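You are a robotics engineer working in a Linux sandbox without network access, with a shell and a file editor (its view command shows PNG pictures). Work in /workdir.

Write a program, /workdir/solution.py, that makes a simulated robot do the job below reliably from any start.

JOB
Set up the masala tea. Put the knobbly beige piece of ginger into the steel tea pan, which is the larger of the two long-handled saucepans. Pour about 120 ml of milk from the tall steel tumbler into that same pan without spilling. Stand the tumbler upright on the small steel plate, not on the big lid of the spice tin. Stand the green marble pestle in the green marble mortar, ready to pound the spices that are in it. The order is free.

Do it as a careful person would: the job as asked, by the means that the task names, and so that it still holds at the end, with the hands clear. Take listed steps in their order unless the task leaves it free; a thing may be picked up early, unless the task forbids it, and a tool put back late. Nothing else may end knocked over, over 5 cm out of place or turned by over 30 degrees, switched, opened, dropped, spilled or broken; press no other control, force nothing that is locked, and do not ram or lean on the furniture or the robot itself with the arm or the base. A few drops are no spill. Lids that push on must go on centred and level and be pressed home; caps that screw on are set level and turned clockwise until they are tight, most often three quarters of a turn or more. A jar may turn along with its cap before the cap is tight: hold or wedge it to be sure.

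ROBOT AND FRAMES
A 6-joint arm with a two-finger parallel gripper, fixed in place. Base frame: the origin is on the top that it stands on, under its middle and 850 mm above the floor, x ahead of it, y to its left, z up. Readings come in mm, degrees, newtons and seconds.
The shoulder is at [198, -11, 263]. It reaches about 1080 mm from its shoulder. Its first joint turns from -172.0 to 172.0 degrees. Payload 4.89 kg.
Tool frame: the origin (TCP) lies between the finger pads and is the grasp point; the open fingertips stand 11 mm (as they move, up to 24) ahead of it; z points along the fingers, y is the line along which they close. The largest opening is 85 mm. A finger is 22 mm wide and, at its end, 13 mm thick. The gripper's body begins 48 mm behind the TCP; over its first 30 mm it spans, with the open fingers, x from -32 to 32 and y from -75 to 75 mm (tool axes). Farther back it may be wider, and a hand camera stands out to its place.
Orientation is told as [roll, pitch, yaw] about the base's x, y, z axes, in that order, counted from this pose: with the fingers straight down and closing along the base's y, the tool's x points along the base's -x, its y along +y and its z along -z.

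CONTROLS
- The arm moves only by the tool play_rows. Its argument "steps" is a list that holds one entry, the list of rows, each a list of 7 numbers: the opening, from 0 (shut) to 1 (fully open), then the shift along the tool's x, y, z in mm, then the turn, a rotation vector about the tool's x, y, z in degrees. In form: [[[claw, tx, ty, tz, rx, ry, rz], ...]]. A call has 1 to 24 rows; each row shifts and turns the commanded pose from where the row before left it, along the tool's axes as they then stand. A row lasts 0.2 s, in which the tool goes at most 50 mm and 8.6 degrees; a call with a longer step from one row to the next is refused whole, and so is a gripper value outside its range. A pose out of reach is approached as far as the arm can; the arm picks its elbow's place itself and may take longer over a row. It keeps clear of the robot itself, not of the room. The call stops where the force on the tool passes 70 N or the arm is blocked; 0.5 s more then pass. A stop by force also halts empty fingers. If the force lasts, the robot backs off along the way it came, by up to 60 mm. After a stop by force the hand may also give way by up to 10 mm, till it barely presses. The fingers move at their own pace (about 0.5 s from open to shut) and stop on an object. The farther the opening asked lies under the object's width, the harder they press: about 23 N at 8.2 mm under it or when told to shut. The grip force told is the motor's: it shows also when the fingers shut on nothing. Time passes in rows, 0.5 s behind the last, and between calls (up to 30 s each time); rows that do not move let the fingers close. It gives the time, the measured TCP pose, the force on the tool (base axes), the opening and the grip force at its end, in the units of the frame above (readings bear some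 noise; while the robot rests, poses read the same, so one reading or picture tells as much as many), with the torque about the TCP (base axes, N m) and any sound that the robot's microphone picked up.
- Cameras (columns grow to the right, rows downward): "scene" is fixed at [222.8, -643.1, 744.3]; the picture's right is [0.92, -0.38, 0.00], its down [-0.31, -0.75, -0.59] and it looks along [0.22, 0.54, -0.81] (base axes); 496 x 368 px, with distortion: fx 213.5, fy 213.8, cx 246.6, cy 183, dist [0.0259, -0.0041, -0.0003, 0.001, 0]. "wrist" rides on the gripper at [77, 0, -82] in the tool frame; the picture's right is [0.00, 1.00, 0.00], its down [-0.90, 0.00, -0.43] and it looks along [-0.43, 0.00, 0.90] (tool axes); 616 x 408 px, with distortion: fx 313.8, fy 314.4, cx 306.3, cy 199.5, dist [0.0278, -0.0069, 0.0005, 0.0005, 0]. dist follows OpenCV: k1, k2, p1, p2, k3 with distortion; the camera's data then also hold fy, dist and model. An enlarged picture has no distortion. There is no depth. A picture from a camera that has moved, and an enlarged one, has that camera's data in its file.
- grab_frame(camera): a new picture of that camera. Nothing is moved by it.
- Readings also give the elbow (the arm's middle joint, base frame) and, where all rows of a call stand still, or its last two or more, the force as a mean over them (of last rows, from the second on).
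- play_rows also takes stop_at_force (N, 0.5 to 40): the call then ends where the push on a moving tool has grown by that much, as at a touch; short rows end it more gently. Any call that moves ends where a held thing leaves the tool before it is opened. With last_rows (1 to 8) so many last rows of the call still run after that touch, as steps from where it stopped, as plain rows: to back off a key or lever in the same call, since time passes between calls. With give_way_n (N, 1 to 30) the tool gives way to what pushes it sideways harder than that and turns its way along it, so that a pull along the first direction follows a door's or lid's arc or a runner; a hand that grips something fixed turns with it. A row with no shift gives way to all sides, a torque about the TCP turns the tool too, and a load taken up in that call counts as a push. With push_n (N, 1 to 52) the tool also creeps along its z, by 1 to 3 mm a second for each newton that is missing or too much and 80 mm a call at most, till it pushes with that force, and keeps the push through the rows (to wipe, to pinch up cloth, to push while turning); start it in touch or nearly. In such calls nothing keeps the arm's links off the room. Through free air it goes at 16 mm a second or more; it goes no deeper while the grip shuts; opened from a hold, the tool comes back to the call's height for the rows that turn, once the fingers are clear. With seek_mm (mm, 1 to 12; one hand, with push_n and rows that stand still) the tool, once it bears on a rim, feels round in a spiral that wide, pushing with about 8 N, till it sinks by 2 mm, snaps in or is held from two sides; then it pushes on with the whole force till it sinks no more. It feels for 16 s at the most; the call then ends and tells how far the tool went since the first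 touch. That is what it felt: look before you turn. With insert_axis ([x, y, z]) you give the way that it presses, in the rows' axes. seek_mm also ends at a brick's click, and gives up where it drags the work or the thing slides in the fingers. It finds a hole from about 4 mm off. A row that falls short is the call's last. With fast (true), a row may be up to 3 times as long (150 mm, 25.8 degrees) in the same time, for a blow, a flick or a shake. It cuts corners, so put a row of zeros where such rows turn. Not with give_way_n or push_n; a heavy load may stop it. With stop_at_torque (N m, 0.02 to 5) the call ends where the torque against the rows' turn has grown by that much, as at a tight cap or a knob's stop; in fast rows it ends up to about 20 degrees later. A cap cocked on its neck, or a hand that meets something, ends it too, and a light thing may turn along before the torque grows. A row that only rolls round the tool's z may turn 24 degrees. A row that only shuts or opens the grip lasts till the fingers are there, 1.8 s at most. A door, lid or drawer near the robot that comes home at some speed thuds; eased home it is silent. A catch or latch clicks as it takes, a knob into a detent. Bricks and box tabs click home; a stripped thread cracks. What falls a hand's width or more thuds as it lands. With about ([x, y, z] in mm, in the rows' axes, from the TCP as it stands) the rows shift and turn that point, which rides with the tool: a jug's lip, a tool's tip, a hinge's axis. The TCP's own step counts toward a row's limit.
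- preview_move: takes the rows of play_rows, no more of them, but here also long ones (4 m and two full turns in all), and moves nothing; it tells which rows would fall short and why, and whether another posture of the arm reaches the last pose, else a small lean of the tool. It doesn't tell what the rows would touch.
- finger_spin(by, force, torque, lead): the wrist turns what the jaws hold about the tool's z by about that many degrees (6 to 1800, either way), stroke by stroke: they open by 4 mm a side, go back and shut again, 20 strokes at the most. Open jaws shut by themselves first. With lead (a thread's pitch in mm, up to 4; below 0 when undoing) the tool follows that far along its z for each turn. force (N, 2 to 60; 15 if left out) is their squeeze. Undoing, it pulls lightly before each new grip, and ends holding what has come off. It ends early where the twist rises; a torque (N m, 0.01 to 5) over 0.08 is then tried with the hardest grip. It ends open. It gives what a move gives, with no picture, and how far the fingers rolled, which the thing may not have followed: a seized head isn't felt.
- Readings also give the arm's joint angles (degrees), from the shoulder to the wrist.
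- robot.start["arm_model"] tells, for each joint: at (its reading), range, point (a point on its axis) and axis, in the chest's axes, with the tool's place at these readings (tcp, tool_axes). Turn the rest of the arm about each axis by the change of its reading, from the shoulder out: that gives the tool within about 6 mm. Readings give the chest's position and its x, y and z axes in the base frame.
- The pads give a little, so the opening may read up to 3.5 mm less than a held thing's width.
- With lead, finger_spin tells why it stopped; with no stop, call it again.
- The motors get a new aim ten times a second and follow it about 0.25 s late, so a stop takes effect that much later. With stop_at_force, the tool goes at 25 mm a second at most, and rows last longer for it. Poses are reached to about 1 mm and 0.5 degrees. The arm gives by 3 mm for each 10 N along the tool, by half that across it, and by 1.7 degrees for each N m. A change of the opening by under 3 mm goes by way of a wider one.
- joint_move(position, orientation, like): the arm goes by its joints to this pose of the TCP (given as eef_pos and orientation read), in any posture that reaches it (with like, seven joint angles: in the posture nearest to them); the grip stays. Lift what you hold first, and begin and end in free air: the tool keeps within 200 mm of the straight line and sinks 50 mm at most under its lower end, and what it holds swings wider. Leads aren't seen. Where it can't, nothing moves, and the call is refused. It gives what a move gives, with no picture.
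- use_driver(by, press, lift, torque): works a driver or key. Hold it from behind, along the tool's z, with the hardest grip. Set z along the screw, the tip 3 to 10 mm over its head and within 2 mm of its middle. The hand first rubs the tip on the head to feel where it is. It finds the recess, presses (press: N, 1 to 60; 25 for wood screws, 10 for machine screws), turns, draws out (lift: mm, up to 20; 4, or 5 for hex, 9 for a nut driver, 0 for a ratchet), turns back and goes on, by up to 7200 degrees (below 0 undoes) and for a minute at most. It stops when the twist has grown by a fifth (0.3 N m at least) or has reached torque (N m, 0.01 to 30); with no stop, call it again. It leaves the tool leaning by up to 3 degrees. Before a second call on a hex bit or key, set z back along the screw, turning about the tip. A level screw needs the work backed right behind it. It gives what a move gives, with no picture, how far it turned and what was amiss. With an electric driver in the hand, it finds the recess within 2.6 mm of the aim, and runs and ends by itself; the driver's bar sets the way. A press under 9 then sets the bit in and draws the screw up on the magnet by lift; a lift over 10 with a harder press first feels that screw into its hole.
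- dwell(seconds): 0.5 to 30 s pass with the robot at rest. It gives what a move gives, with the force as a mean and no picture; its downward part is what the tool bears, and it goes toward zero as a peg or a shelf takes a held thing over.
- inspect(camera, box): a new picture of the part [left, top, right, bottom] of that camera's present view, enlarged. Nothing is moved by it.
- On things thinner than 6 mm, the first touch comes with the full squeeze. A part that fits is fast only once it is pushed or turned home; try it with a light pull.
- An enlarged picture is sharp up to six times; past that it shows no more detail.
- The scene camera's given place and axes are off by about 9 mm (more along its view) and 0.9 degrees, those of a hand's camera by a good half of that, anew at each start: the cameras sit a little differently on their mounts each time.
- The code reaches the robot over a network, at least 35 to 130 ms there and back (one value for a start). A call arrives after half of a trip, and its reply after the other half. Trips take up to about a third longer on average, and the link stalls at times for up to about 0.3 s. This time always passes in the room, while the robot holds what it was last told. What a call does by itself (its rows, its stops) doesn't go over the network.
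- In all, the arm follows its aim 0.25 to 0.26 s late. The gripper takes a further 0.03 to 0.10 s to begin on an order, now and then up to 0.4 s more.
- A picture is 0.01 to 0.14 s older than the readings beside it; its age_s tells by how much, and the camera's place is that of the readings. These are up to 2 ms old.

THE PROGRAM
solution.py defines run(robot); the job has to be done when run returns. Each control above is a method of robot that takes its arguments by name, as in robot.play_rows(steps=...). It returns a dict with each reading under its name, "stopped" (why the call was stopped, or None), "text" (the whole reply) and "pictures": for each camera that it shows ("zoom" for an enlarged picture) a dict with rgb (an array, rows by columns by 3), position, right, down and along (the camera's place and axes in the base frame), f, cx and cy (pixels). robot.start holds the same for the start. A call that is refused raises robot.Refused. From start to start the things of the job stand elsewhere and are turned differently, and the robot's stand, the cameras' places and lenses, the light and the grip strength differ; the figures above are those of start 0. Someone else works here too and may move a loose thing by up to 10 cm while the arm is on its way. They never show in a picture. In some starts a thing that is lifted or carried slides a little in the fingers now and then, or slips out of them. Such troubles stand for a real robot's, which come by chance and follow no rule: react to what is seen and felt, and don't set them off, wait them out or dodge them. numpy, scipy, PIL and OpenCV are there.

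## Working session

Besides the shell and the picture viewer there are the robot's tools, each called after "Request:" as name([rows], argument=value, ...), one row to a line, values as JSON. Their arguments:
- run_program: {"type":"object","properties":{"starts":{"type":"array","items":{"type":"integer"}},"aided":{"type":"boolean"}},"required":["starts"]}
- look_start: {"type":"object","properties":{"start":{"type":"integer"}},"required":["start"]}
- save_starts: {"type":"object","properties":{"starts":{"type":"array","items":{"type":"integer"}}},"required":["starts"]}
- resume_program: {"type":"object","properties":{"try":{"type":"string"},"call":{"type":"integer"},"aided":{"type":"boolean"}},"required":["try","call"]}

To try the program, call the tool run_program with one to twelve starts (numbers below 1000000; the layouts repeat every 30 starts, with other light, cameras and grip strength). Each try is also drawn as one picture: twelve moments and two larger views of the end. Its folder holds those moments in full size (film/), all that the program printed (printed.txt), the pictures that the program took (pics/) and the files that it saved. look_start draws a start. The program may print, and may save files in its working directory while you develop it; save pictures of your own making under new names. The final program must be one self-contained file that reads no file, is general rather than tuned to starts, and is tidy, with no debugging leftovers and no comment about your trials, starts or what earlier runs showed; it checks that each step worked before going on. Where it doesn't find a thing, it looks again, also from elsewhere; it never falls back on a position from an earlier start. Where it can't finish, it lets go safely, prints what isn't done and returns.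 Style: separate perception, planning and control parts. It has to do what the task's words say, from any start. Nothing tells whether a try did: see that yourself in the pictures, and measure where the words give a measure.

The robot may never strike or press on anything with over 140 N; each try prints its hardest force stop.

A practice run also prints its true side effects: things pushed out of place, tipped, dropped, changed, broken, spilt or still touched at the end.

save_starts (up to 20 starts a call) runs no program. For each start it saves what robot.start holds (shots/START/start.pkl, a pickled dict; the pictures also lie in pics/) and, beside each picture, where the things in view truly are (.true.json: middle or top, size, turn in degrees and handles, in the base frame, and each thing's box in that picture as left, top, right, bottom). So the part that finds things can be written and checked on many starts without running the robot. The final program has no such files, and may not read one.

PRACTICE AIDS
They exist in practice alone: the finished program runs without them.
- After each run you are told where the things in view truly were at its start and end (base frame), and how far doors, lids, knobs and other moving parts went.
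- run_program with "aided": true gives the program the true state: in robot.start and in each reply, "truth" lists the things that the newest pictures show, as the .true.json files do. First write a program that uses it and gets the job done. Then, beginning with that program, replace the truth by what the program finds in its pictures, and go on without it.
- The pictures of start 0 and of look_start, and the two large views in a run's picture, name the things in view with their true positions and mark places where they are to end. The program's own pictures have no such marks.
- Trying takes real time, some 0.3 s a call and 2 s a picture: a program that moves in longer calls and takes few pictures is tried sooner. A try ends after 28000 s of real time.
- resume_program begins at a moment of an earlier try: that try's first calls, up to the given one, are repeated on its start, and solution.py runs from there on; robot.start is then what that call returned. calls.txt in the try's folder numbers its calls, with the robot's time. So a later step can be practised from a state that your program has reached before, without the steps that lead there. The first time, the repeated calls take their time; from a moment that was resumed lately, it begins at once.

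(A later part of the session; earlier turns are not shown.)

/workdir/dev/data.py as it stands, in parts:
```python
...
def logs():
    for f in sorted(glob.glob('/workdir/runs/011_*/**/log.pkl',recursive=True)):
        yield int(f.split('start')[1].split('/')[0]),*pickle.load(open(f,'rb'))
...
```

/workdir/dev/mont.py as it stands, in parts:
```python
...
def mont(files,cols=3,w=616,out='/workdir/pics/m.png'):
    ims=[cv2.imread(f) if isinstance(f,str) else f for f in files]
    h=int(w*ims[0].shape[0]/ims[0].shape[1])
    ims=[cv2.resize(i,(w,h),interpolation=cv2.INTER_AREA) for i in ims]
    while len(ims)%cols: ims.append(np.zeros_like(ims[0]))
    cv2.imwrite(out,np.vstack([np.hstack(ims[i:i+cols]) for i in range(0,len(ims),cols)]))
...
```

```bash
cd /workdir; cat src/p1_see.py
```

```text
# ======================================================================================
# Perception: calibrated pictures, and finding the things in them
# ======================================================================================

Pestle = namedtuple("Pestle", "centre axis")            # the axis runs from head to knob
Ginger = namedtuple("Ginger", "centre direction")
Counter = namedtuple("Counter", "direction front wall")
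Fit = namedtuple("Fit", "centre axis support")


class View:
    """A picture with its camera's geometry.

    mount corrects the camera's given place (shift, then turn, in the hand's axes), and
    neutral is the colour that grey things have in this camera.
    """

    def __init__(self, picture, hand_axes=np.eye(3), mount=np.zeros(6), neutral=None):
        self.picture, self.hand_axes = picture, hand_axes
        self.focal = np.array([picture["f"], picture.get("fy", picture["f"])])
        self.middle = np.array([picture["cx"], picture["cy"]])
        self.dist = np.array(picture.get("dist", np.zeros(5)), float)
        self.rgb = np.asarray(picture["rgb"], np.float32) + 6
        self.size = np.array(self.rgb.shape[1::-1])
        self.light = np.log(self.rgb.mean(-1))
        self.neutral = self.dark_tint() if neutral is None else neutral
        self.remount(mount)

    def remount(self, mount):
        axes = np.array([self.picture[k] for k in ("right", "down", "along")], float)
        self.eye = self.picture["position"] + self.hand_axes @ mount[:3]
        self.axes = axes @ turn(self.hand_axes @ mount[3:]).T
        return self

    def dark_tint(self):
        """The colour of the darker parts of the picture, which are mostly the grey worktop."""
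        low, high = np.percentile(self.light, (12, 40))
        pixels = self.rgb[(self.light >= low) & (self.light <= high)]
        return np.median(pixels / pixels.mean(1, keepdims=True), axis=0)

    def colours(self):
        """The white-balanced picture, and its log ratios of red to green and green to blue."""
        rgb = cv2.GaussianBlur(self.rgb / self.neutral.astype(np.float32), (0, 0), 0.7)
        return rgb, np.log(rgb[..., 0] / rgb[..., 1]), np.log(rgb[..., 1] / rgb[..., 2])

    def project(self, points):
        local = (points - self.eye) @ self.axes.T
        depth = np.maximum(local[..., 2], 1e-3)
        x, y = np.clip(local[..., 0] / depth, -2, 2), np.clip(local[..., 1] / depth, -2, 2)
        k1, k2, p1, p2 = self.dist[:4]
        r2 = x * x + y * y
        gain = 1 + k1 * r2 + k2 * r2 * r2
        return np.stack([x * gain + 2 * p1 * x * y + p2 * (r2 + 2 * x * x),
                         y * gain + 2 * p2 * x * y + p1 * (r2 + 2 * y * y)], -1) * self.focal + self.middle

    def inside(self, pixels, border=2):
        return ((pixels >= border) & (pixels <= self.size - 1 - border)).all(-1)

    def shows(self, point, border=20):
        return bool(self.inside(self.project(point), border))

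    def rays(self, pixels):
        flat = ((np.asarray(pixels, float) - self.middle) / self.focal).reshape(-1, 1, 2)
        flat = cv2.undistortPoints(flat, np.eye(3), self.dist).reshape(-1, 2)
        return unit(np.column_stack([flat, np.ones(len(flat))]) @ self.axes)

    def on_level(self, pixels, z):
        """Where these pixels' rays meet the height z."""
        rays = self.rays(pixels)
        return self.eye + rays * (z - self.eye[2]) / np.minimum(rays[:, 2:], -1e-3)

    def sample(self, image, pixels):
        pixels = pixels.astype(np.float32)
        return cv2.remap(image.astype(np.float32), pixels[..., 0], pixels[..., 1], cv2.INTER_LINEAR,
                         borderMode=cv2.BORDER_REPLICATE)

    def outline(self, centre, radius, bottom, top):
        """The mask of the pixels that an upright cylinder covers."""
        mask = np.zeros(self.light.shape, np.uint8)
        points = np.vstack([circle(at_height(centre, z), UP, radius, 32)[0] for z in (bottom, top)])
        points = points[(points - self.eye) @ self.axes[2] > 10]
        if len(points) > 2:
            cv2.fillConvexPoly(mask, cv2.convexHull(self.project(points).round().astype(np.int32)), 1)
        return mask > 0


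def level_grid(low, high, step, z):
    x, y = np.meshgrid(np.arange(low[0], high[0], step), np.arange(low[1], high[1], step))
    return np.stack([x, y, np.full(x.shape, float(z))], -1)


def blobs(mask, least):
    """The pixels (column, row) of each connected patch of at least that size."""
    _, labels, stats, _ = cv2.connectedComponentsWithStats(mask.astype(np.uint8))
    return [np.argwhere(labels == i)[:, ::-1].astype(float)
            for i in np.flatnonzero(stats[1:, cv2.CC_STAT_AREA] >= least) + 1]


def spread(points):
    """The middle of level points, the compass direction of their long side, and both extents."""
    middle = points.mean(0)
    variances, directions = np.linalg.eigh(np.cov(points[:, :2].T))
    return middle, bearing(directions[:, 1]), np.sqrt(12 * np.maximum(variances[::-1], 0))


def marble_green(view):
    """How much greener than grey each pixel is, in picture units; zero for other hues."""
    rgb, red, yellow = view.colours()
    return np.where((yellow > -0.06) & (yellow < 0.24) & (red < -0.04), rgb[..., 1] - rgb[..., 0], 0)


def find_marble(view):
    """The rough place of the green marble things within the arm's reach, or None."""
    _, red, _ = view.colours()
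    mask = (marble_green(view) > 10) & (red < -0.10)
    best, best_area = None, 1200.0
    for pixels in blobs(mask, 12):
        points = view.on_level(pixels, 35.0)
        middle, _, extent = spread(points)
        area = extent.prod()
        if 250 < np.hypot(*middle[:2]) < 1100 and middle[0] > 0 and extent[0] < 260 and area > best_area:
            best, best_area = middle, area
    return best


def find_counter(views):
    """The strip of dark worktop: its direction, and the offsets of its edges to the left of that."""
    grid = level_grid((100, -1000), (1200, 900), 6, 0)
    votes = np.zeros(grid.shape[:2])
    for view in views:
        pixels = view.project(grid)
        light, red = view.sample(view.light, pixels), view.sample(view.colours()[1], pixels)
        seen = view.inside(pixels) & (pixels[..., 1] < 0.62 * view.size[1])
        dark = (light < np.median(light[seen]) + 0.4) & (red < 0.1)
        votes += np.where(dark, 1.0, -1.0) * seen
    points, weights = grid[votes != 0], np.sign(votes[votes != 0])
    strips = []
    for direction in np.arange(-90, 90, 0.5):
        bins = ((points @ heading(direction + 90) + 1600) / 4).astype(int)
        total = np.cumsum(np.bincount(bins, weights, 800))
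        end = np.argmax(total - np.minimum.accumulate(total))
        start = end - np.argmin(total[end::-1])
        strips.append((total[end] - total[start], direction, start * 4.0 - 1596, end * 4.0 - 1596))
    _, direction, *edges = max(strips)
    return Counter(direction, *sorted(edges, key=abs))


def edge_field(view, grid):
    """Edge directions on a level grid, as complex numbers of doubled angle and up to unit size."""
    pixels = view.project(grid)
    light = cv2.GaussianBlur(view.sample(view.light, pixels), (0, 0), 0.6)
    dy, dx = np.gradient(light)
    slope = dx + 1j * dy
    seen = view.inside(pixels)
    return seen * slope ** 2 / (np.abs(slope) ** 2 + 0.035 ** 2), seen


def ring_scores(view, kind, grid, step):
    """For each grid point, how well this kind of rim fits round it, and how much of it is seen."""
    radius = RIMS[kind].radius
    field, seen = edge_field(view, grid)
    span = np.arange(-int(radius / step) - 3, int(radius / step) + 4) * step
    offset = span[None] + 1j * span[:, None]
    ring = np.exp(-0.5 * ((np.abs(offset) - radius) / 1.0) ** 2)
    ring /= ring.sum()
    share = signal.fftconvolve(seen.astype(np.float32), ring, "same")
    score = signal.fftconvolve(field, ring * np.exp(-2j * np.angle(offset)), "same").real
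    score /= np.maximum(share, 0.7)
    if kind == "mortar":
        band = (np.abs(np.abs(offset) - radius - 6) < 4).astype(np.float32)
        green = view.sample(view.colours()[1], view.project(grid)) < -0.07
        green = signal.fftconvolve(green * seen, band / band.sum(), "same") / np.maximum(share, 0.7)
        score = np.minimum(1.0, green + 0.1) * (score + green) / 2
    return score, share


def search_rim(views, kind, low, high, taken):
    """The best place for this kind of thing off the taken discs, and its score in the views."""
    step = 2.0
    grid = level_grid(low, high, step, RIMS[kind].height)
    scores = np.array([ndimage.maximum_filter(ring_scores(view, kind, grid, step)[0],
                                              7 if len(views) > 1 else 1) for view in views])
    score = ndimage.gaussian_filter(np.sort(scores, axis=0)[-2:].mean(0), len(views) > 1)
    for centre, radius in taken:
        near = np.linalg.norm(grid[..., :2] - centre[:2], axis=-1) < radius + 0.6 * RIMS[kind].radius
        score[near] = 0
    best = np.unravel_index(np.argmax(score), score.shape)
    return grid[best], score[best]


def fit_rim(view, kind, centre, axis=UP, reach=8.0, loose=False):
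    """Fits a rim to the edges near its expected outline: sliding level, or in any way if loose."""
    radius, sign = RIMS[kind].radius, 1.0 if kind == "mortar" else -1.0
    light = cv2.GaussianBlur(view.light, (0, 0), 0.6)
    _, outward = circle(centre, axis, radius, 96)
    scale = view.focal[0] / np.linalg.norm(centre - view.eye)
    tilts = outward[[0, 24]]

    def ring(p):
        if loose:
            return centre + p[:3] + radius * outward @ turn(p[3:] @ tilts).T
        return centre + [p[0], p[1], 0] + (radius + p[2]) * outward

    p = np.zeros(5 if loose else 3)
    for width in (reach, reach / 2, max(reach / 4, 1.5), 1.5):
        pixels = view.project(ring(p))
        normals = unit(np.roll(pixels, -1, 0) - np.roll(pixels, 1, 0) + 1e-9)[:, ::-1] * [1, -1]
        normals *= np.sign(((pixels - pixels.mean(0)) * normals).sum())
        span = max(width * scale, 2.0)
        offsets = np.linspace(-span, span, int(span * 4) + 1)
        lines = pixels[:, None] + offsets[:, None] * normals[:, None]
        slope = sign * (view.sample(light, lines + 0.7 * normals[:, None])
                        - view.sample(light, lines - 0.7 * normals[:, None]))
        best = np.argmax(slope * (1 - 0.3 * (offsets / span) ** 2), axis=1)
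        seen = view.inside(pixels, 3)
        used = seen & (slope[np.arange(len(best)), best] > 0.05)
        if used.sum() < 20:
            return Fit(centre, axis, 0.0)
        edges = lines[np.arange(len(best)), best]

        def misses(q):
            return ((view.project(ring(q)) - edges) * normals).sum(1)[used]

        p = optimize.least_squares(lambda q: np.append(misses(q), 0 if loose else 2 * scale * q[2]),
                                   p, loss="cauchy", f_scale=max(span / 5, 0.5)).x
    support = (np.abs(misses(p)) < max(0.9, 0.5 * scale)).sum() / max(seen.sum(), 64)
    if loose:
        return Fit(centre + p[:3], turn(p[3:] @ tilts) @ axis, support)
    return Fit(centre + [p[0], p[1], 0], axis, support if abs(p[2]) < 2.0 else 0.0)


def calibrate(sightings):
    """The hand camera's mount error that makes all sightings of each rim agree on one place.

    A sighting is (view, label of the rim's stay at one place, its height, its middle's pixel).
    """
    labels = sorted({s[1] for s in sightings})
    which = np.array([labels.index(s[1]) for s in sightings])

    def places(mount):
        return np.array([view.remount(mount).on_level(pixel, z)[0, :2]
                         for view, _, z, pixel in sightings])

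    first = places(np.zeros(6))
    noise = np.array([0.2 + (view.eye[2] - z) / 1200 for view, _, z, _ in sightings])[:, None]

    def misses(p):
        errors = (places(p[:6]) - p[6:].reshape(-1, 2)[which]) / noise
        return np.concatenate([errors.ravel(), p[:6] / [6, 6, 6, 0.6, 0.6, 0.6]])

    p = np.concatenate([np.zeros(6)] + [np.median(first[which == i], 0) for i in range(len(labels))])
    for scale in (8.0, 2.0):
        p = optimize.least_squares(misses, p, loss="cauchy", f_scale=scale).x
    return p[:6]


def find_handle(views, pan):
    """The compass direction of the pan's handle: the spoke with an edge along both its sides."""
    grid = level_grid(pan[:2] - 240, pan[:2] + 240, 2.0, 212.0)
    directions = np.arange(-180.0, 180.0, 1.0)
    along, across = np.meshgrid(np.arange(90.0, 215.0, 4.0), np.arange(-14.0, 15.0, 2.0))
    spokes = (pan + along[..., None] * heading(directions)[:, None, None]
              + across[..., None] * heading(directions + 90)[:, None, None])
    cells = np.round((spokes - grid[0, 0]) / 2.0).astype(int)
    total = np.zeros(len(directions))
    for view in views:
        field = edge_field(view, grid)[0][cells[..., 1], cells[..., 0]]
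        lines = -(field * np.exp(-2j * np.radians(directions))[:, None, None]).real.mean(2)
        total += np.minimum(lines[:, :5].max(1), lines[:, -5:].max(1))
    return directions[np.argmax(ndimage.gaussian_filter1d(total, 1.5, mode="wrap"))]


def ginger_patches(view, hidden=False):
    """The pixels of each beige patch."""
    rgb, red, yellow = view.colours()
    mask = (yellow > 0.22) & (yellow - red > 0.13) & (red > 0.02) & (red < 0.22)
    mask &= (rgb[..., 1] - rgb[..., 2] > 11) & ~np.asarray(hidden)
    return blobs(cv2.morphologyEx(mask.astype(np.uint8), cv2.MORPH_CLOSE, np.ones((3, 3))), 25)


def find_ginger(view, floor, hidden=False):
    """All patches of the ginger's colour and size, taken to lie on a surface at that height."""
    found = []
    for pixels in ginger_patches(view, hidden):
        if view.inside(pixels).all():
            middle, direction, extent = spread(view.on_level(pixels, floor + GINGER_HEIGHT / 2))
            if 16 < extent[0] < 38 and 11 < extent[1] < 27:
                found.append(Ginger(middle, direction))
    return found


def pestle_cover(view, rays, pestle):
    """For each ray, how far the pestle covers it, from 0 to 1."""
    eye = view.eye - pestle.centre
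    along = rays @ pestle.axis
    nearest = (along * (eye @ pestle.axis) - rays @ eye) / np.maximum(1 - along ** 2, 1e-3)
    ends = np.sort([(s * PESTLE_HALF * pestle.axis - eye) @ rays.T for s in (-1, 1)], axis=0)
    depth = np.clip(nearest, *ends)[:, None] + np.linspace(-14, 14, 9)
    s = eye @ pestle.axis + depth * along[:, None]
    out = np.sqrt(np.maximum(eye @ eye + 2 * depth * (rays @ eye)[:, None] + depth ** 2 - s ** 2, 0))
    gap = np.maximum(out - np.interp(s, *PESTLE_PROFILE.T), np.abs(s) - PESTLE_HALF).min(1)
    return 0.5 - 0.5 * np.tanh(gap / max(0.6, np.linalg.norm(eye) / view.focal[0]))


def fit_pestle(view, model, starts, hidden=False, stiffness=0.0):
    """Fits the outline of model(parameters) to the green pixels, from the best of these starts.

    Gives the pestle, and the share of its outline's area by which the picture disagrees.
    """
    guesses = [model(np.array(start, float)) for start in starts]
    region = np.zeros(view.light.shape, np.uint8)
    scale = view.focal[0] / np.linalg.norm(guesses[0].centre - view.eye)
    for guess in guesses:
        ends = view.project(guess.centre + np.outer([-1, 1], PESTLE_HALF * guess.axis)).round()
        cv2.line(region, *(tuple(int(v) for v in end) for end in ends), 1, int(56 * scale) + 1)
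    stride = max(1, int(round(scale * 0.9)))
    rows, columns = np.nonzero(((region > 0) & ~np.asarray(hidden))[::stride, ::stride])
    green = marble_green(view)[::stride, ::stride][rows, columns]
    if (green > 6).sum() < 30:
        return guesses[0], 1.0
    green = np.clip(green / np.percentile(green[green > 6], 75) * 2.5 - 0.5, 0, 1)
    rays = view.rays(np.column_stack([columns, rows]) * stride)
    costs = [((pestle_cover(view, rays, guess) - green) ** 2).sum() for guess in guesses]
    fits = []
    for index in np.argsort(costs)[:2]:
        start = np.array(starts[index], float)
        fit = optimize.least_squares(
            lambda q: np.append(pestle_cover(view, rays, model(start + q)) - green, stiffness * q),
            np.full(len(start), 0.01), max_nfev=25, ftol=1e-4)
        fits.append((2 * fit.cost, tuple(start + fit.x)))
    cost, best = min(fits)
    pestle = model(np.array(best))
    return pestle, cost / max(pestle_cover(view, rays, pestle).sum(), 1.0)


def find_lying_pestle(view, mortar):
    """The pestle where it lies on the worktop, and its misfit; (None, 1) if there is none."""
    hidden = view.outline(mortar, MORTAR_RADIUS + 2, 22, RIMS["mortar"].height)
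    hidden |= view.outline(mortar, MORTAR_RADIUS - 10, 0, 22)
    mask = (marble_green(view) > 10) & (view.colours()[1] < -0.09) & ~hidden
    best = None, 1.0
    for pixels in blobs(cv2.morphologyEx(mask.astype(np.uint8), cv2.MORPH_CLOSE, np.ones((3, 3))), 120):
        middle, direction, extent = spread(view.on_level(pixels, PESTLE_RADIUS))
        if 55 < extent[0] < 140 and 12 < extent[1] < 48:
            found = fit_pestle(
                view, lambda q: Pestle(at_height(q, PESTLE_RADIUS), heading(q[2])),
                [(*middle[:2], direction), (*middle[:2], direction + 180)], hidden)
            best = min(best, found, key=lambda f: f[1])
    return best
```

```bash
cd /workdir; cat src/p2_plan.py; cat src/p3_control.py
```

```text
# ======================================================================================
# Planning: the arm's kinematics, clearances, routes and grasps
# ======================================================================================

SHOULDER = np.array([60.0, 0.0, 263.0])     # on the first joint's axis
UPPER_ARM, FOREARM, WRIST_SIDE, WRIST_LINK, WRIST_TO_TOOL = 425.0, 392.2, 133.5, 100.0, 242.0
JOINT_LIMITS = np.array([(-150, 120), (-80, 105), (14, 160), (-55, 255), (12, 168), (-170, 170)])


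def solve_arm(poses):
    """Joint angles of the elbow-up posture (NaN out of reach), and the skeleton's points."""
    axes = pose_axes(poses)
    x, z = axes[..., 0], axes[..., 2]
    wrist = poses[:, :3] - WRIST_TO_TOOL * z - SHOULDER
    with np.errstate(invalid="ignore"):
        pan = bearing(wrist) - np.degrees(np.arcsin(WRIST_SIDE / np.hypot(*wrist[:, :2].T)))
        ahead, side = heading(pan), heading(pan + 90)
        link = unit(np.cross(z, side))
        knuckle = wrist - WRIST_LINK * link
        reach, rise = (knuckle * ahead).sum(1), knuckle[:, 2]
        bend = np.arccos((reach ** 2 + rise ** 2 - UPPER_ARM ** 2 - FOREARM ** 2)
                         / (2 * UPPER_ARM * FOREARM))
    lean = np.arctan2(reach, rise) - np.arctan2(FOREARM * np.sin(bend),
                                                UPPER_ARM + FOREARM * np.cos(bend))
    nod = np.degrees(lean + bend - np.arctan2((link * ahead).sum(1), link[:, 2])) + 90
    swing = np.degrees(np.arccos((z * side).sum(1)))
    roll = np.degrees(np.arctan2((np.cross(x, link) * z).sum(1), -(link * x).sum(1)))
    joints = np.stack([pan, np.degrees(lean), np.degrees(bend), (nod + 80) % 360 - 80, swing, roll], 1)
    elbow = UPPER_ARM * (ahead * np.sin(lean)[:, None] + UP * np.cos(lean)[:, None])
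    return joints, dict(side=side, link=link, wrist=wrist + SHOULDER,
                        knuckle=knuckle + SHOULDER, elbow=elbow + SHOULDER)


def hand_shape(opening):
    """Balls (x, y, z, radius) in the tool frame that outline the gripper and its camera."""
    y, tip = opening / 2, fingertip(opening)
    knuckle = 62 + 7 * opening / MAX_OPENING
    balls = []
    for s in (-1, 1):
        balls += [(x, s * (y + t), tip - d, 0) for x in (-11, 0, 11) for t in (0, 13)
                  for d in (0, 12, 25, 37)]
        for x in (-14, 0, 14):
            balls += [(x, s * (y + 22), tip - 42, 1), (x, s * (y + 32), tip - 50, 1),
                      (x, s * max(knuckle, y + 32), tip - 72, 2), (x, s * knuckle, tip - 98, 2)]
        balls += [(s * 32, t, -48, 2) for t in (-30, 0, 30)]
        balls += [(s * 19, t * (y + 8), tip - 44, 1) for t in (-1, 1)]
    balls += [(0, 0, z, 48) for z in (-97, -130, -165, -200, -240, -260)]
    balls += [(50, 0, -98, 16), (82, 0, -92, 30)]
    return np.array(balls, float)


def between(a, b, count):
    t = np.linspace(0, 1, count)[None, :, None]
    return a[:, None] * (1 - t) + b[:, None] * t


def segment_distance(points, a, b):
    along = (b - a)[:, None]
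    offset = points - a[:, None]
    t = np.clip((offset * along).sum(-1) / (along * along).sum(-1), 0, 1)
    return np.linalg.norm(offset - t[..., None] * along, axis=-1)


def prism_distance(level, vertical):
    """The signed distance to a prism, from those to its outline and to its top."""
    return (np.hypot(np.maximum(level, 0), np.maximum(vertical, 0))
            + np.minimum(np.maximum(level, vertical), 0))


def post(centre, radius, top):
    return lambda p: prism_distance(np.hypot(p[..., 0] - centre[0], p[..., 1] - centre[1]) - radius,
                                    p[..., 2] - top)


def block(centre, yaw, half_length, half_depth, top):
    def distance(p):
        offset = p - at_height(centre, 0)
        return prism_distance(prism_distance(np.abs(offset @ heading(yaw)) - half_length,
                                             np.abs(offset @ heading(yaw + 90)) - half_depth),
                              p[..., 2] - top)
    return distance


def rod(a, b, radius):
    def distance(p):
        t = np.clip((p - a) @ (b - a) / ((b - a) @ (b - a)), 0, 1)
        return np.linalg.norm(p - a - t[..., None] * (b - a), axis=-1) - radius
    return distance


def vessel(centre, inner, outer, floor, top):
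    def distance(p):
        r = np.hypot(p[..., 0] - centre[0], p[..., 1] - centre[1])
        wall = prism_distance(np.maximum(r - outer, inner - r), p[..., 2] - top)
        return np.minimum(wall, prism_distance(r - outer, p[..., 2] - floor))
    return distance


class Room:
    """What the arm has to keep clear of, as signed distance functions by name."""

    def __init__(self):
        self.solids = {"stand": block((20, 0), 0, 145, 235, 108)}

    def clearance(self, poses, opening, load=None, ignore=()):
        """Each pose's least gap to the room; far below zero where the arm cannot take the pose."""
        joints, arm = solve_arm(poses)
        shape = hand_shape(opening) if load is None else np.vstack([hand_shape(opening), load])
        hand = poses[:, None, :3] + np.einsum("nij,mj->nmi", pose_axes(poses), shape[:, :3])
        side = arm["side"]
        forearm = arm["elbow"] + 7 * side, arm["knuckle"] - 127 * side
        upper_arm = SHOULDER + 138 * side, arm["elbow"] + 138 * side
        links = np.concatenate([between(arm["wrist"], arm["knuckle"] - 15 * arm["link"], 4),
                                between(arm["knuckle"], arm["knuckle"] - 145 * side, 4),
                                between(*forearm, 8)], 1)
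        points = np.concatenate([hand, links], 1)
        radii = np.concatenate([shape[:, 3], np.full(links.shape[1], 62.0)])
        gap = np.full(len(poses), 1e3)
        for name, solid in self.solids.items():
            if name not in ignore:
                gap = np.minimum(gap, (solid(points) - radii).min(1))
        base = np.broadcast_to(SHOULDER, side.shape)
        for a, b, radius in ((*forearm, 52), (*upper_arm, 68), (base, upper_arm[0], 75),
                             (base - 200 * UP, base, 85)):
            gap = np.minimum(gap, (segment_distance(hand, a, b) - shape[:, 3]).min(1) - radius)
        with np.errstate(invalid="ignore"):
            possible = ((joints > JOINT_LIMITS[:, 0]) & (joints < JOINT_LIMITS[:, 1])).all(1)
            possible &= (points[..., 2] - radii).min(1) > -1.0
        return np.where(possible, gap, -1e3)


def straight(a, b):
    """Closely spaced poses along the straight line from a to b."""
    change = b - a
    change[3] = wrap(change[3])
    count = int(max(np.linalg.norm(change[:3]) / 6, np.abs(change[3:]).max() / 3)) + 2
    return a + np.linspace(0, 1, count)[:, None] * change


def sweep(a, b):
    """Poses from a to b round the first joint, with the hand turning the way its wrist allows."""
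    def arm_plane(radius, azimuth):
        return azimuth - np.degrees(np.arcsin(np.minimum(WRIST_SIDE / radius, 1)))

    def polar(pose):
        radius, azimuth = apart(pose, SHOULDER), bearing(pose[:3] - SHOULDER)
        return np.array([radius, azimuth, pose[2],
                         wrap(pose[3] - 180 - arm_plane(radius, azimuth)), pose[4]])

    p, q = polar(a), polar(b)
    count = int(max(np.linalg.norm(b[:3] - a[:3]) / 12, np.abs(q - p)[3:].max() / 4)) + 2
    radius, azimuth, z, yaw, pitch = (p + np.linspace(0, 1, count)[:, None] * (q - p)).T
    place = SHOULDER + radius[:, None] * heading(azimuth)
    return np.column_stack([place[:, :2], z, yaw + 180 + arm_plane(radius, azimuth), pitch])


def plan_route(room, a, b, opening, load=None, margin=20.0):
    """The lowest clear way from a to b (across, or up, across and down), or None."""
    def over(z):
        rise, sink = (make_pose(at_height(p, max(p[2], z)), *p[3:]) for p in (a, b))
        return np.vstack([straight(a, rise)[:-1], sweep(rise, sink), straight(sink, b)[1:]])

    def wide(z):
        middle = sweep(a, b)
        middle = middle[len(middle) // 2]
        outward = heading(bearing(middle[:3] - SHOULDER))
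        radius = np.clip(apart(middle, SHOULDER), 480, 620)
        via = make_pose(at_height(SHOULDER + radius * outward, z), *middle[3:])
        return np.vstack([sweep(a, via), sweep(via, b)[1:]])

    ends = room.clearance(np.array([a, b]), opening, load).min()
    best, best_gap = None, min(ends, margin) / 2 - 1
    heights = (0, 130, 170, 210, 250, 290, 330, 380)
    for route in [over(z) for z in heights] + [wide(z) for z in heights[3:]]:
        gap = room.clearance(route, opening, load).min()
        if gap < -100 or np.abs(np.diff(solve_arm(route)[0], axis=0)).max() > 40:
            continue
        if gap >= min(ends - 1, margin):
            return route
        if gap > best_gap:
            best, best_gap = route, gap
    return best if best_gap > -100 else None


def view_pose(target, distance, yaw, slant=0.0):
    """The pose whose camera looks at the target, slanted from straight down toward yaw."""
    eye = target - distance * (heading(yaw) * sind(slant) - UP * cosd(slant))
    return pose_with(CAMERA_IN_HAND, eye, yaw, slant + CAMERA_TILT)


# ======================================================================================
# Control: rows for the arm, the grip, weighing and pictures
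# ======================================================================================

class Arm:
    """Plays paths of hand poses, and keeps the latest readings."""

    def __init__(self, robot):
        self.robot = robot
        self.reading = robot.start
        self.opening = MAX_OPENING
        self.aim = self.frame

    @property
    def frame(self):
        """The tool's measured place and axes."""
        axes = Rotation.from_euler("xyz", self.reading["orientation"], degrees=True).as_matrix()
        return np.array(self.reading["eef_pos"], float), axes @ FINGERS_DOWN

    @property
    def pose(self):
        place, axes = self.frame
        yaw = bearing(axes[:, 1]) + 90
        return make_pose(place, yaw, np.degrees(np.arctan2(axes[:, 2] @ heading(yaw), -axes[2, 2])))

    @property
    def width(self):
        return self.reading["width"]

    def _play(self, rows, **options):
        rows = [[float(v) for v in row] for row in rows]
        self.reading = self.robot.play_rows(steps=[rows], **options)
        return not self.reading["stopped"]

    def play(self, poses, **options):
        """Plays one row for each pose; False if the arm stopped short of the last."""
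        for first in range(0, len(poses), 24):
            place, axes = self.aim
            rows = []
            for pose in poses[first:first + 24]:
                new_axes = pose_axes(pose)
                rows.append([self.opening / MAX_OPENING, *axes.T @ (pose[:3] - place),
                             *Rotation.from_matrix(axes.T @ new_axes).as_rotvec(degrees=True)])
                place, axes = pose[:3], new_axes
            ran = self._play(rows, **options)
            if not ran or np.linalg.norm(self.frame[0] - place) > 6:
                self.rest()
                self.aim = self.frame
                return False
            self.aim = place, axes
        return True

    def follow(self, path, step=36.0, angle=6.0, **options):
        """Follows a path of close poses, easing in and out, by at most step and angle a row."""
        path = np.array(path)
        path[:, 3] = np.unwrap(path[:, 3], period=360)
        change = np.diff(path, axis=0)
        joints = np.nan_to_num(np.abs(np.diff(solve_arm(path)[0], axis=0))).max(1)
        cost = np.max([np.linalg.norm(change[:, :3], axis=1) / step,
                       np.linalg.norm(change[:, 3:], axis=1) / angle, joints / 10], 0)
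        cost = np.concatenate([[0], np.cumsum(cost + 1e-9)])
        count = int(np.ceil(cost[-1] + 1.4))
        calls = -(-count // 24)
        pace = np.ones((calls, -(-count // calls) + (calls > 1)))[:, :24]
        pace[:, [0, -1]] = 0.4
        marks = np.cumsum(pace) / pace.sum() * cost[-1]
        poses = np.column_stack([np.interp(marks, cost, column) for column in path.T])
        return all(self.play(part, **options) for part in np.split(poses, calls))

    def line(self, pose, step=16.0, angle=4.0, **options):
        return self.follow(straight(self.pose, pose), step, angle, **options)

    def settle(self, pose):
        """Comes to rest and takes out what is left of the error to a pose just moved to."""
        self.rest()
        if np.linalg.norm(self.frame[0] - pose[:3]) > 0.7:
            self.aim = self.frame
            self.play([pose, pose])

    def rest(self, seconds=0.5):
        self.reading = self.robot.dwell(seconds=seconds)

    def grip(self, opening, rows=1):
        """Sets the opening, gradually over so many rows."""
        steps = np.linspace(self.width, opening, rows + 1)[1:]
        self.opening = opening
        self._play([[np.clip(w / MAX_OPENING, 0, 1)] + [0] * 6 for w in steps])

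    def weigh(self, seconds):
        """The mean downward load on the tool."""
        self.rest(seconds)
        return -self.reading["mean force"][2]

    def picture(self, camera="wrist", box=None):
        """A new picture of that camera, enlarged to the box if there is one."""
        if box is None:
            self.reading = {**self.reading, **self.robot.grab_frame(camera=camera)}
            return self.reading["pictures"][camera]
        return self.robot.inspect(camera=camera, box=box)["pictures"]["zoom"]
```

```bash
cd /workdir; cat dev/data.py dev/t_see.py dev/mont.py; cat solution.py | tail -80
```

```text
import pickle,glob,numpy as np,sys
sys.path.insert(0,'/workdir/dev')
def logs():
    for f in sorted(glob.glob('/workdir/runs/011_*/**/log.pkl',recursive=True)):
        yield int(f.split('start')[1].split('/')[0]),*pickle.load(open(f,'rb'))
def src(*parts):
    g={}
    exec(compile(''.join(open(glob.glob('/workdir/src/p%d_*.py'%p)[0]).read() for p in parts),'sol','exec'),g);return g
import sys,time;sys.path.insert(0,'/workdir/dev')
from data import *
globals().update(src(0,1))
np.set_printoptions(precision=1,suppress=True,linewidth=200)
import json
def hand_axes(d):
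    M=np.array([d['right'],d['down'],d['along']]);C=np.array([[0,1,0],[-.9029,0,-.4299],[-.4299,0,.9029]]);return M.T@C
if 'm' in sys.argv[1]:
  for i in range(30):
    s=pickle.load(open(f'/workdir/shots/{i}/start.pkl','rb'));T={x['name']:np.array(x['centre']) for x in json.load(open(f'/workdir/shots/{i}/pics/000_scene.true.json'))['things']}
    m=find_marble(View(s['pictures']['scene']));print(i,None if m is None else round(apart(m,T['marble mortar'])),end='; ')
  print()
N={'pan':'steel tea pan','tumbler':'tall steel tumbler','plate':'small steel plate','mortar':'marble mortar'}
if 's' in sys.argv[1]:
 for n,st,log in logs():
    t0=time.time()
    T={x['name']:x for x in st['truth']};tp={k:np.array(T[v]['centre']) for k,v in N.items()};tp['pan']=tp['pan']-78*heading(T[N['pan']]['yaw'])
    V=[View(d,hand_axes(d)) for t,d,_ in log];neu=np.median([v.neutral for v in V[:4]],0)
    for v in V: v.neutral=neu
    S=V[:4];print(n,find_counter(S),end=' ')
    taken=[];sight=[];out=''
    for k in('mortar','tin','pan','plate','tumbler','cup'):
        c,sc=search_rim(S,k,(60,-900),(1150,650),taken);c2,sc2=search_rim(S,k,(60,-900),(1150,650),taken+[(c,10)])
        taken.append((c,RIMS[k].radius));sup=[]
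        for v in V:
            if v.shows(c):
                f=fit_rim(v,k,c);sup.append(int(f.support*100))
                if f.support>.6 and k in N: sight.append((v,k,c[2],v.project(f.centre)))
        out+=f'   {k} {sc:.2f}/{sc2:.2f} e{apart(c,tp[k]) if k in tp else 0:.0f} {sup}'
    print('handle',find_handle(S,taken[2][0]));print(out)
    for sg in([s for s in sight if s[0] in S],sight):
        m=calibrate(sg)
        for v in V:v.remount(m)
        print('   mount',m[:3],m[3:].round(2).tolist(),[(k,(v.on_level(px,z)[0]-tp[k])[:2]) for v,k,z,px in sight if v not in S and apart(v.on_level([306,200],z)[0],tp[k])<20])
    mo=taken[0][0];o=''
    for v in S+[V[7]]:
        p,mis=find_lying_pestle(v,mo)
        if p: o+=f" {(p.centre-T['marble pestle']['centre'])[:2]} {wrap(bearing(p.axis)-T['marble pestle']['yaw']):.1f} m{mis:.2f};"
    print('   pestle',o);print('   ginger',[[(g.centre-T['ginger piece']['centre'])[:2] for g in find_ginger(v,0)] for v in S+[V[9]]],round(time.time()-t0))
import cv2,sys,numpy as np
def mont(files,cols=3,w=616,out='/workdir/pics/m.png'):
    ims=[cv2.imread(f) if isinstance(f,str) else f for f in files]
    h=int(w*ims[0].shape[0]/ims[0].shape[1])
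    ims=[cv2.resize(i,(w,h),interpolation=cv2.INTER_AREA) for i in ims]
    while len(ims)%cols: ims.append(np.zeros_like(ims[0]))
    cv2.imwrite(out,np.vstack([np.hstack(ims[i:i+cols]) for i in range(0,len(ims),cols)]))
if __name__=='__main__': mont(sys.argv[3:],int(sys.argv[1]),int(sys.argv[2]))
                place, axes = pose[:3], new_axes
            ran = self._play(rows, **options)
            if not ran or np.linalg.norm(self.frame[0] - place) > 6:
                self.rest()
                self.aim = self.frame
                return False
            self.aim = place, axes
        return True

    def follow(self, path, step=36.0, angle=6.0, **options):
        """Follows a path of close poses, easing in and out, by at most step and angle a row."""
        path = np.array(path)
        path[:, 3] = np.unwrap(path[:, 3], period=360)
        change = np.diff(path, axis=0)
        joints = np.nan_to_num(np.abs(np.diff(solve_arm(path)[0], axis=0))).max(1)
        cost = np.max([np.linalg.norm(change[:, :3], axis=1) / step,
                       np.linalg.norm(change[:, 3:], axis=1) / angle, joints / 10], 0)
        cost = np.concatenate([[0], np.cumsum(cost + 1e-9)])
        count = int(np.ceil(cost[-1] + 1.4))
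        calls = -(-count // 24)
        pace = np.ones((calls, -(-count // calls) + (calls > 1)))[:, :24]
        pace[:, [0, -1]] = 0.4
        marks = np.cumsum(pace) / pace.sum() * cost[-1]
        poses = np.column_stack([np.interp(marks, cost, column) for column in path.T])
        return all(self.play(part, **options) for part in np.split(poses, calls))

    def line(self, pose, step=16.0, angle=4.0, **options):
        return self.follow(straight(self.pose, pose), step, angle, **options)

    def settle(self, pose):
        """Comes to rest and takes out what is left of the error to a pose just moved to."""
        self.rest()
        if np.linalg.norm(self.frame[0] - pose[:3]) > 0.7:
            self.aim = self.frame
            self.play([pose, pose])

    def rest(self, seconds=0.5):
        self.reading = self.robot.dwell(seconds=seconds)

    def grip(self, opening, rows=1):
        """Sets the opening, gradually over so many rows."""
        steps = np.linspace(self.width, opening, rows + 1)[1:]
        self.opening = opening
        self._play([[np.clip(w / MAX_OPENING, 0, 1)] + [0] * 6 for w in steps])

    def weigh(self, seconds):
        """The mean downward load on the tool."""
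        self.rest(seconds)
        return -self.reading["mean force"][2]

    def picture(self, camera="wrist", box=None):
        """A new picture of that camera, enlarged to the box if there is one."""
        if box is None:
            self.reading = {**self.reading, **self.robot.grab_frame(camera=camera)}
            return self.reading["pictures"][camera]
        return self.robot.inspect(camera=camera, box=box)["pictures"]["zoom"]


def run(robot):
    arm=Arm(robot);T={x['name']:x for x in robot.start['truth']};room=Room(T["steel tea pan"]["centre"][1]>0)
    m=(np.array(T['marble mortar']['centre'])*2+T['marble pestle']['centre'])/3
    az=bearing(m-SHOULDER);log=[]
    def go(p,box=None,tag='survey'):
        r=plan_route(room,arm.pose,p,85)
        if r is None: return False
        ok=arm.follow(r);arm.rest();d=arm.picture(box=box)
        tr=robot.grab_frame(camera='scene')['truth'] if tag=='ginger piece' else arm.reading.get('truth')
        log.append((tag,d,tr));return True
    S=at_height(SHOULDER,0)
    go(view_pose(S+450*heading(az+30),520,az+30+180,0))
    go(view_pose(S+520*heading(az+12),470,az+12-90,0))
    go(view_pose(S+860*heading(az+14),540,az+14+180,-18))
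    go(view_pose(S+600*heading(az+3),520,az+3+90,0))
    for n,z,w in (('tall steel tumbler',105,80),('small steel plate',13,110),('marble mortar',54,100),('marble pestle',15,100),('steel tea pan',229,140),('ginger piece',7,70)):
        c=at_height(T[n]['centre'],z)
        if 'pan' in n: c-=78*heading(T[n]['yaw'])
        a=bearing(c-SHOULDER)
        for sl,dy in ((0,180),(-15,180),(0,90),(-30,180),(-45,180),(-55,180)):
            if go(view_pose(c,250,a+dy,sl),[306-w*1.5,200-w,306+w*1.5,200+w],n): break
    import pickle;pickle.dump((robot.start,log),open('log.pkl','wb'))
```

```bash
cd /workdir; python3 - <<'E'
import sys;sys.path.insert(0,'dev')
from data import *
import cv2
from mont import mont
for n,st,log in logs():
    if n==34:
        ims=[cv2.cvtColor(np.asarray(d['rgb']),cv2.COLOR_RGB2BGR) for t,d,_ in log]
        print([ (t,i.shape) for (t,_,_),i in zip(log,ims)])
        mont(ims[:4]+ims[4:],3,616)
        for x in st['truth']: print(x)
E
```

```text
[('survey', (408, 616, 3)), ('survey', (408, 616, 3)), ('survey', (408, 616, 3)), ('survey', (408, 616, 3)), ('tall steel tumbler', (411, 616, 3)), ('small steel plate', (411, 616, 3)), ('marble mortar', (411, 616, 3)), ('marble pestle', (411, 616, 3)), ('steel tea pan', (411, 616, 3)), ('ginger piece', (411, 616, 3))]
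{'name': 'ginger piece', 'centre': [598.0, -48.0, 7.0], 'size': [27.0, 21.0, 14.0], 'yaw': 108.0, 'tilt': 0, 'foot_top_z': [0.0, 14.0]}
{'name': 'steel tea pan', 'centre': [872.0, 220.0, 176.0], 'size': [306.0, 150.0, 106.0], 'yaw': 180.0, 'tilt': 0, 'foot_top_z': [123.0, 229.0], 'handles': [[785.0, 220.0, 210.0]]}
{'name': 'tall steel tumbler', 'centre': [366.0, 12.0, 53.0], 'size': [78.0, 78.0, 105.0], 'yaw': -38.0, 'tilt': 0, 'foot_top_z': [0.0, 105.0]}
{'name': 'small steel plate', 'centre': [260.0, 202.0, 7.0], 'size': [116.0, 116.0, 13.0], 'yaw': 100.0, 'tilt': 0, 'foot_top_z': [0.0, 13.0]}
{'name': 'marble pestle', 'centre': [760.0, 35.0, 15.0], 'size': [101.0, 31.0, 31.0], 'yaw': -44.0, 'tilt': 1, 'foot_top_z': [-1.0, 31.0]}
{'name': 'marble mortar', 'centre': [725.0, -111.0, 27.0], 'size': [104.0, 104.0, 54.0], 'yaw': -83.0, 'tilt': 0, 'foot_top_z': [0.0, 54.0]}
```

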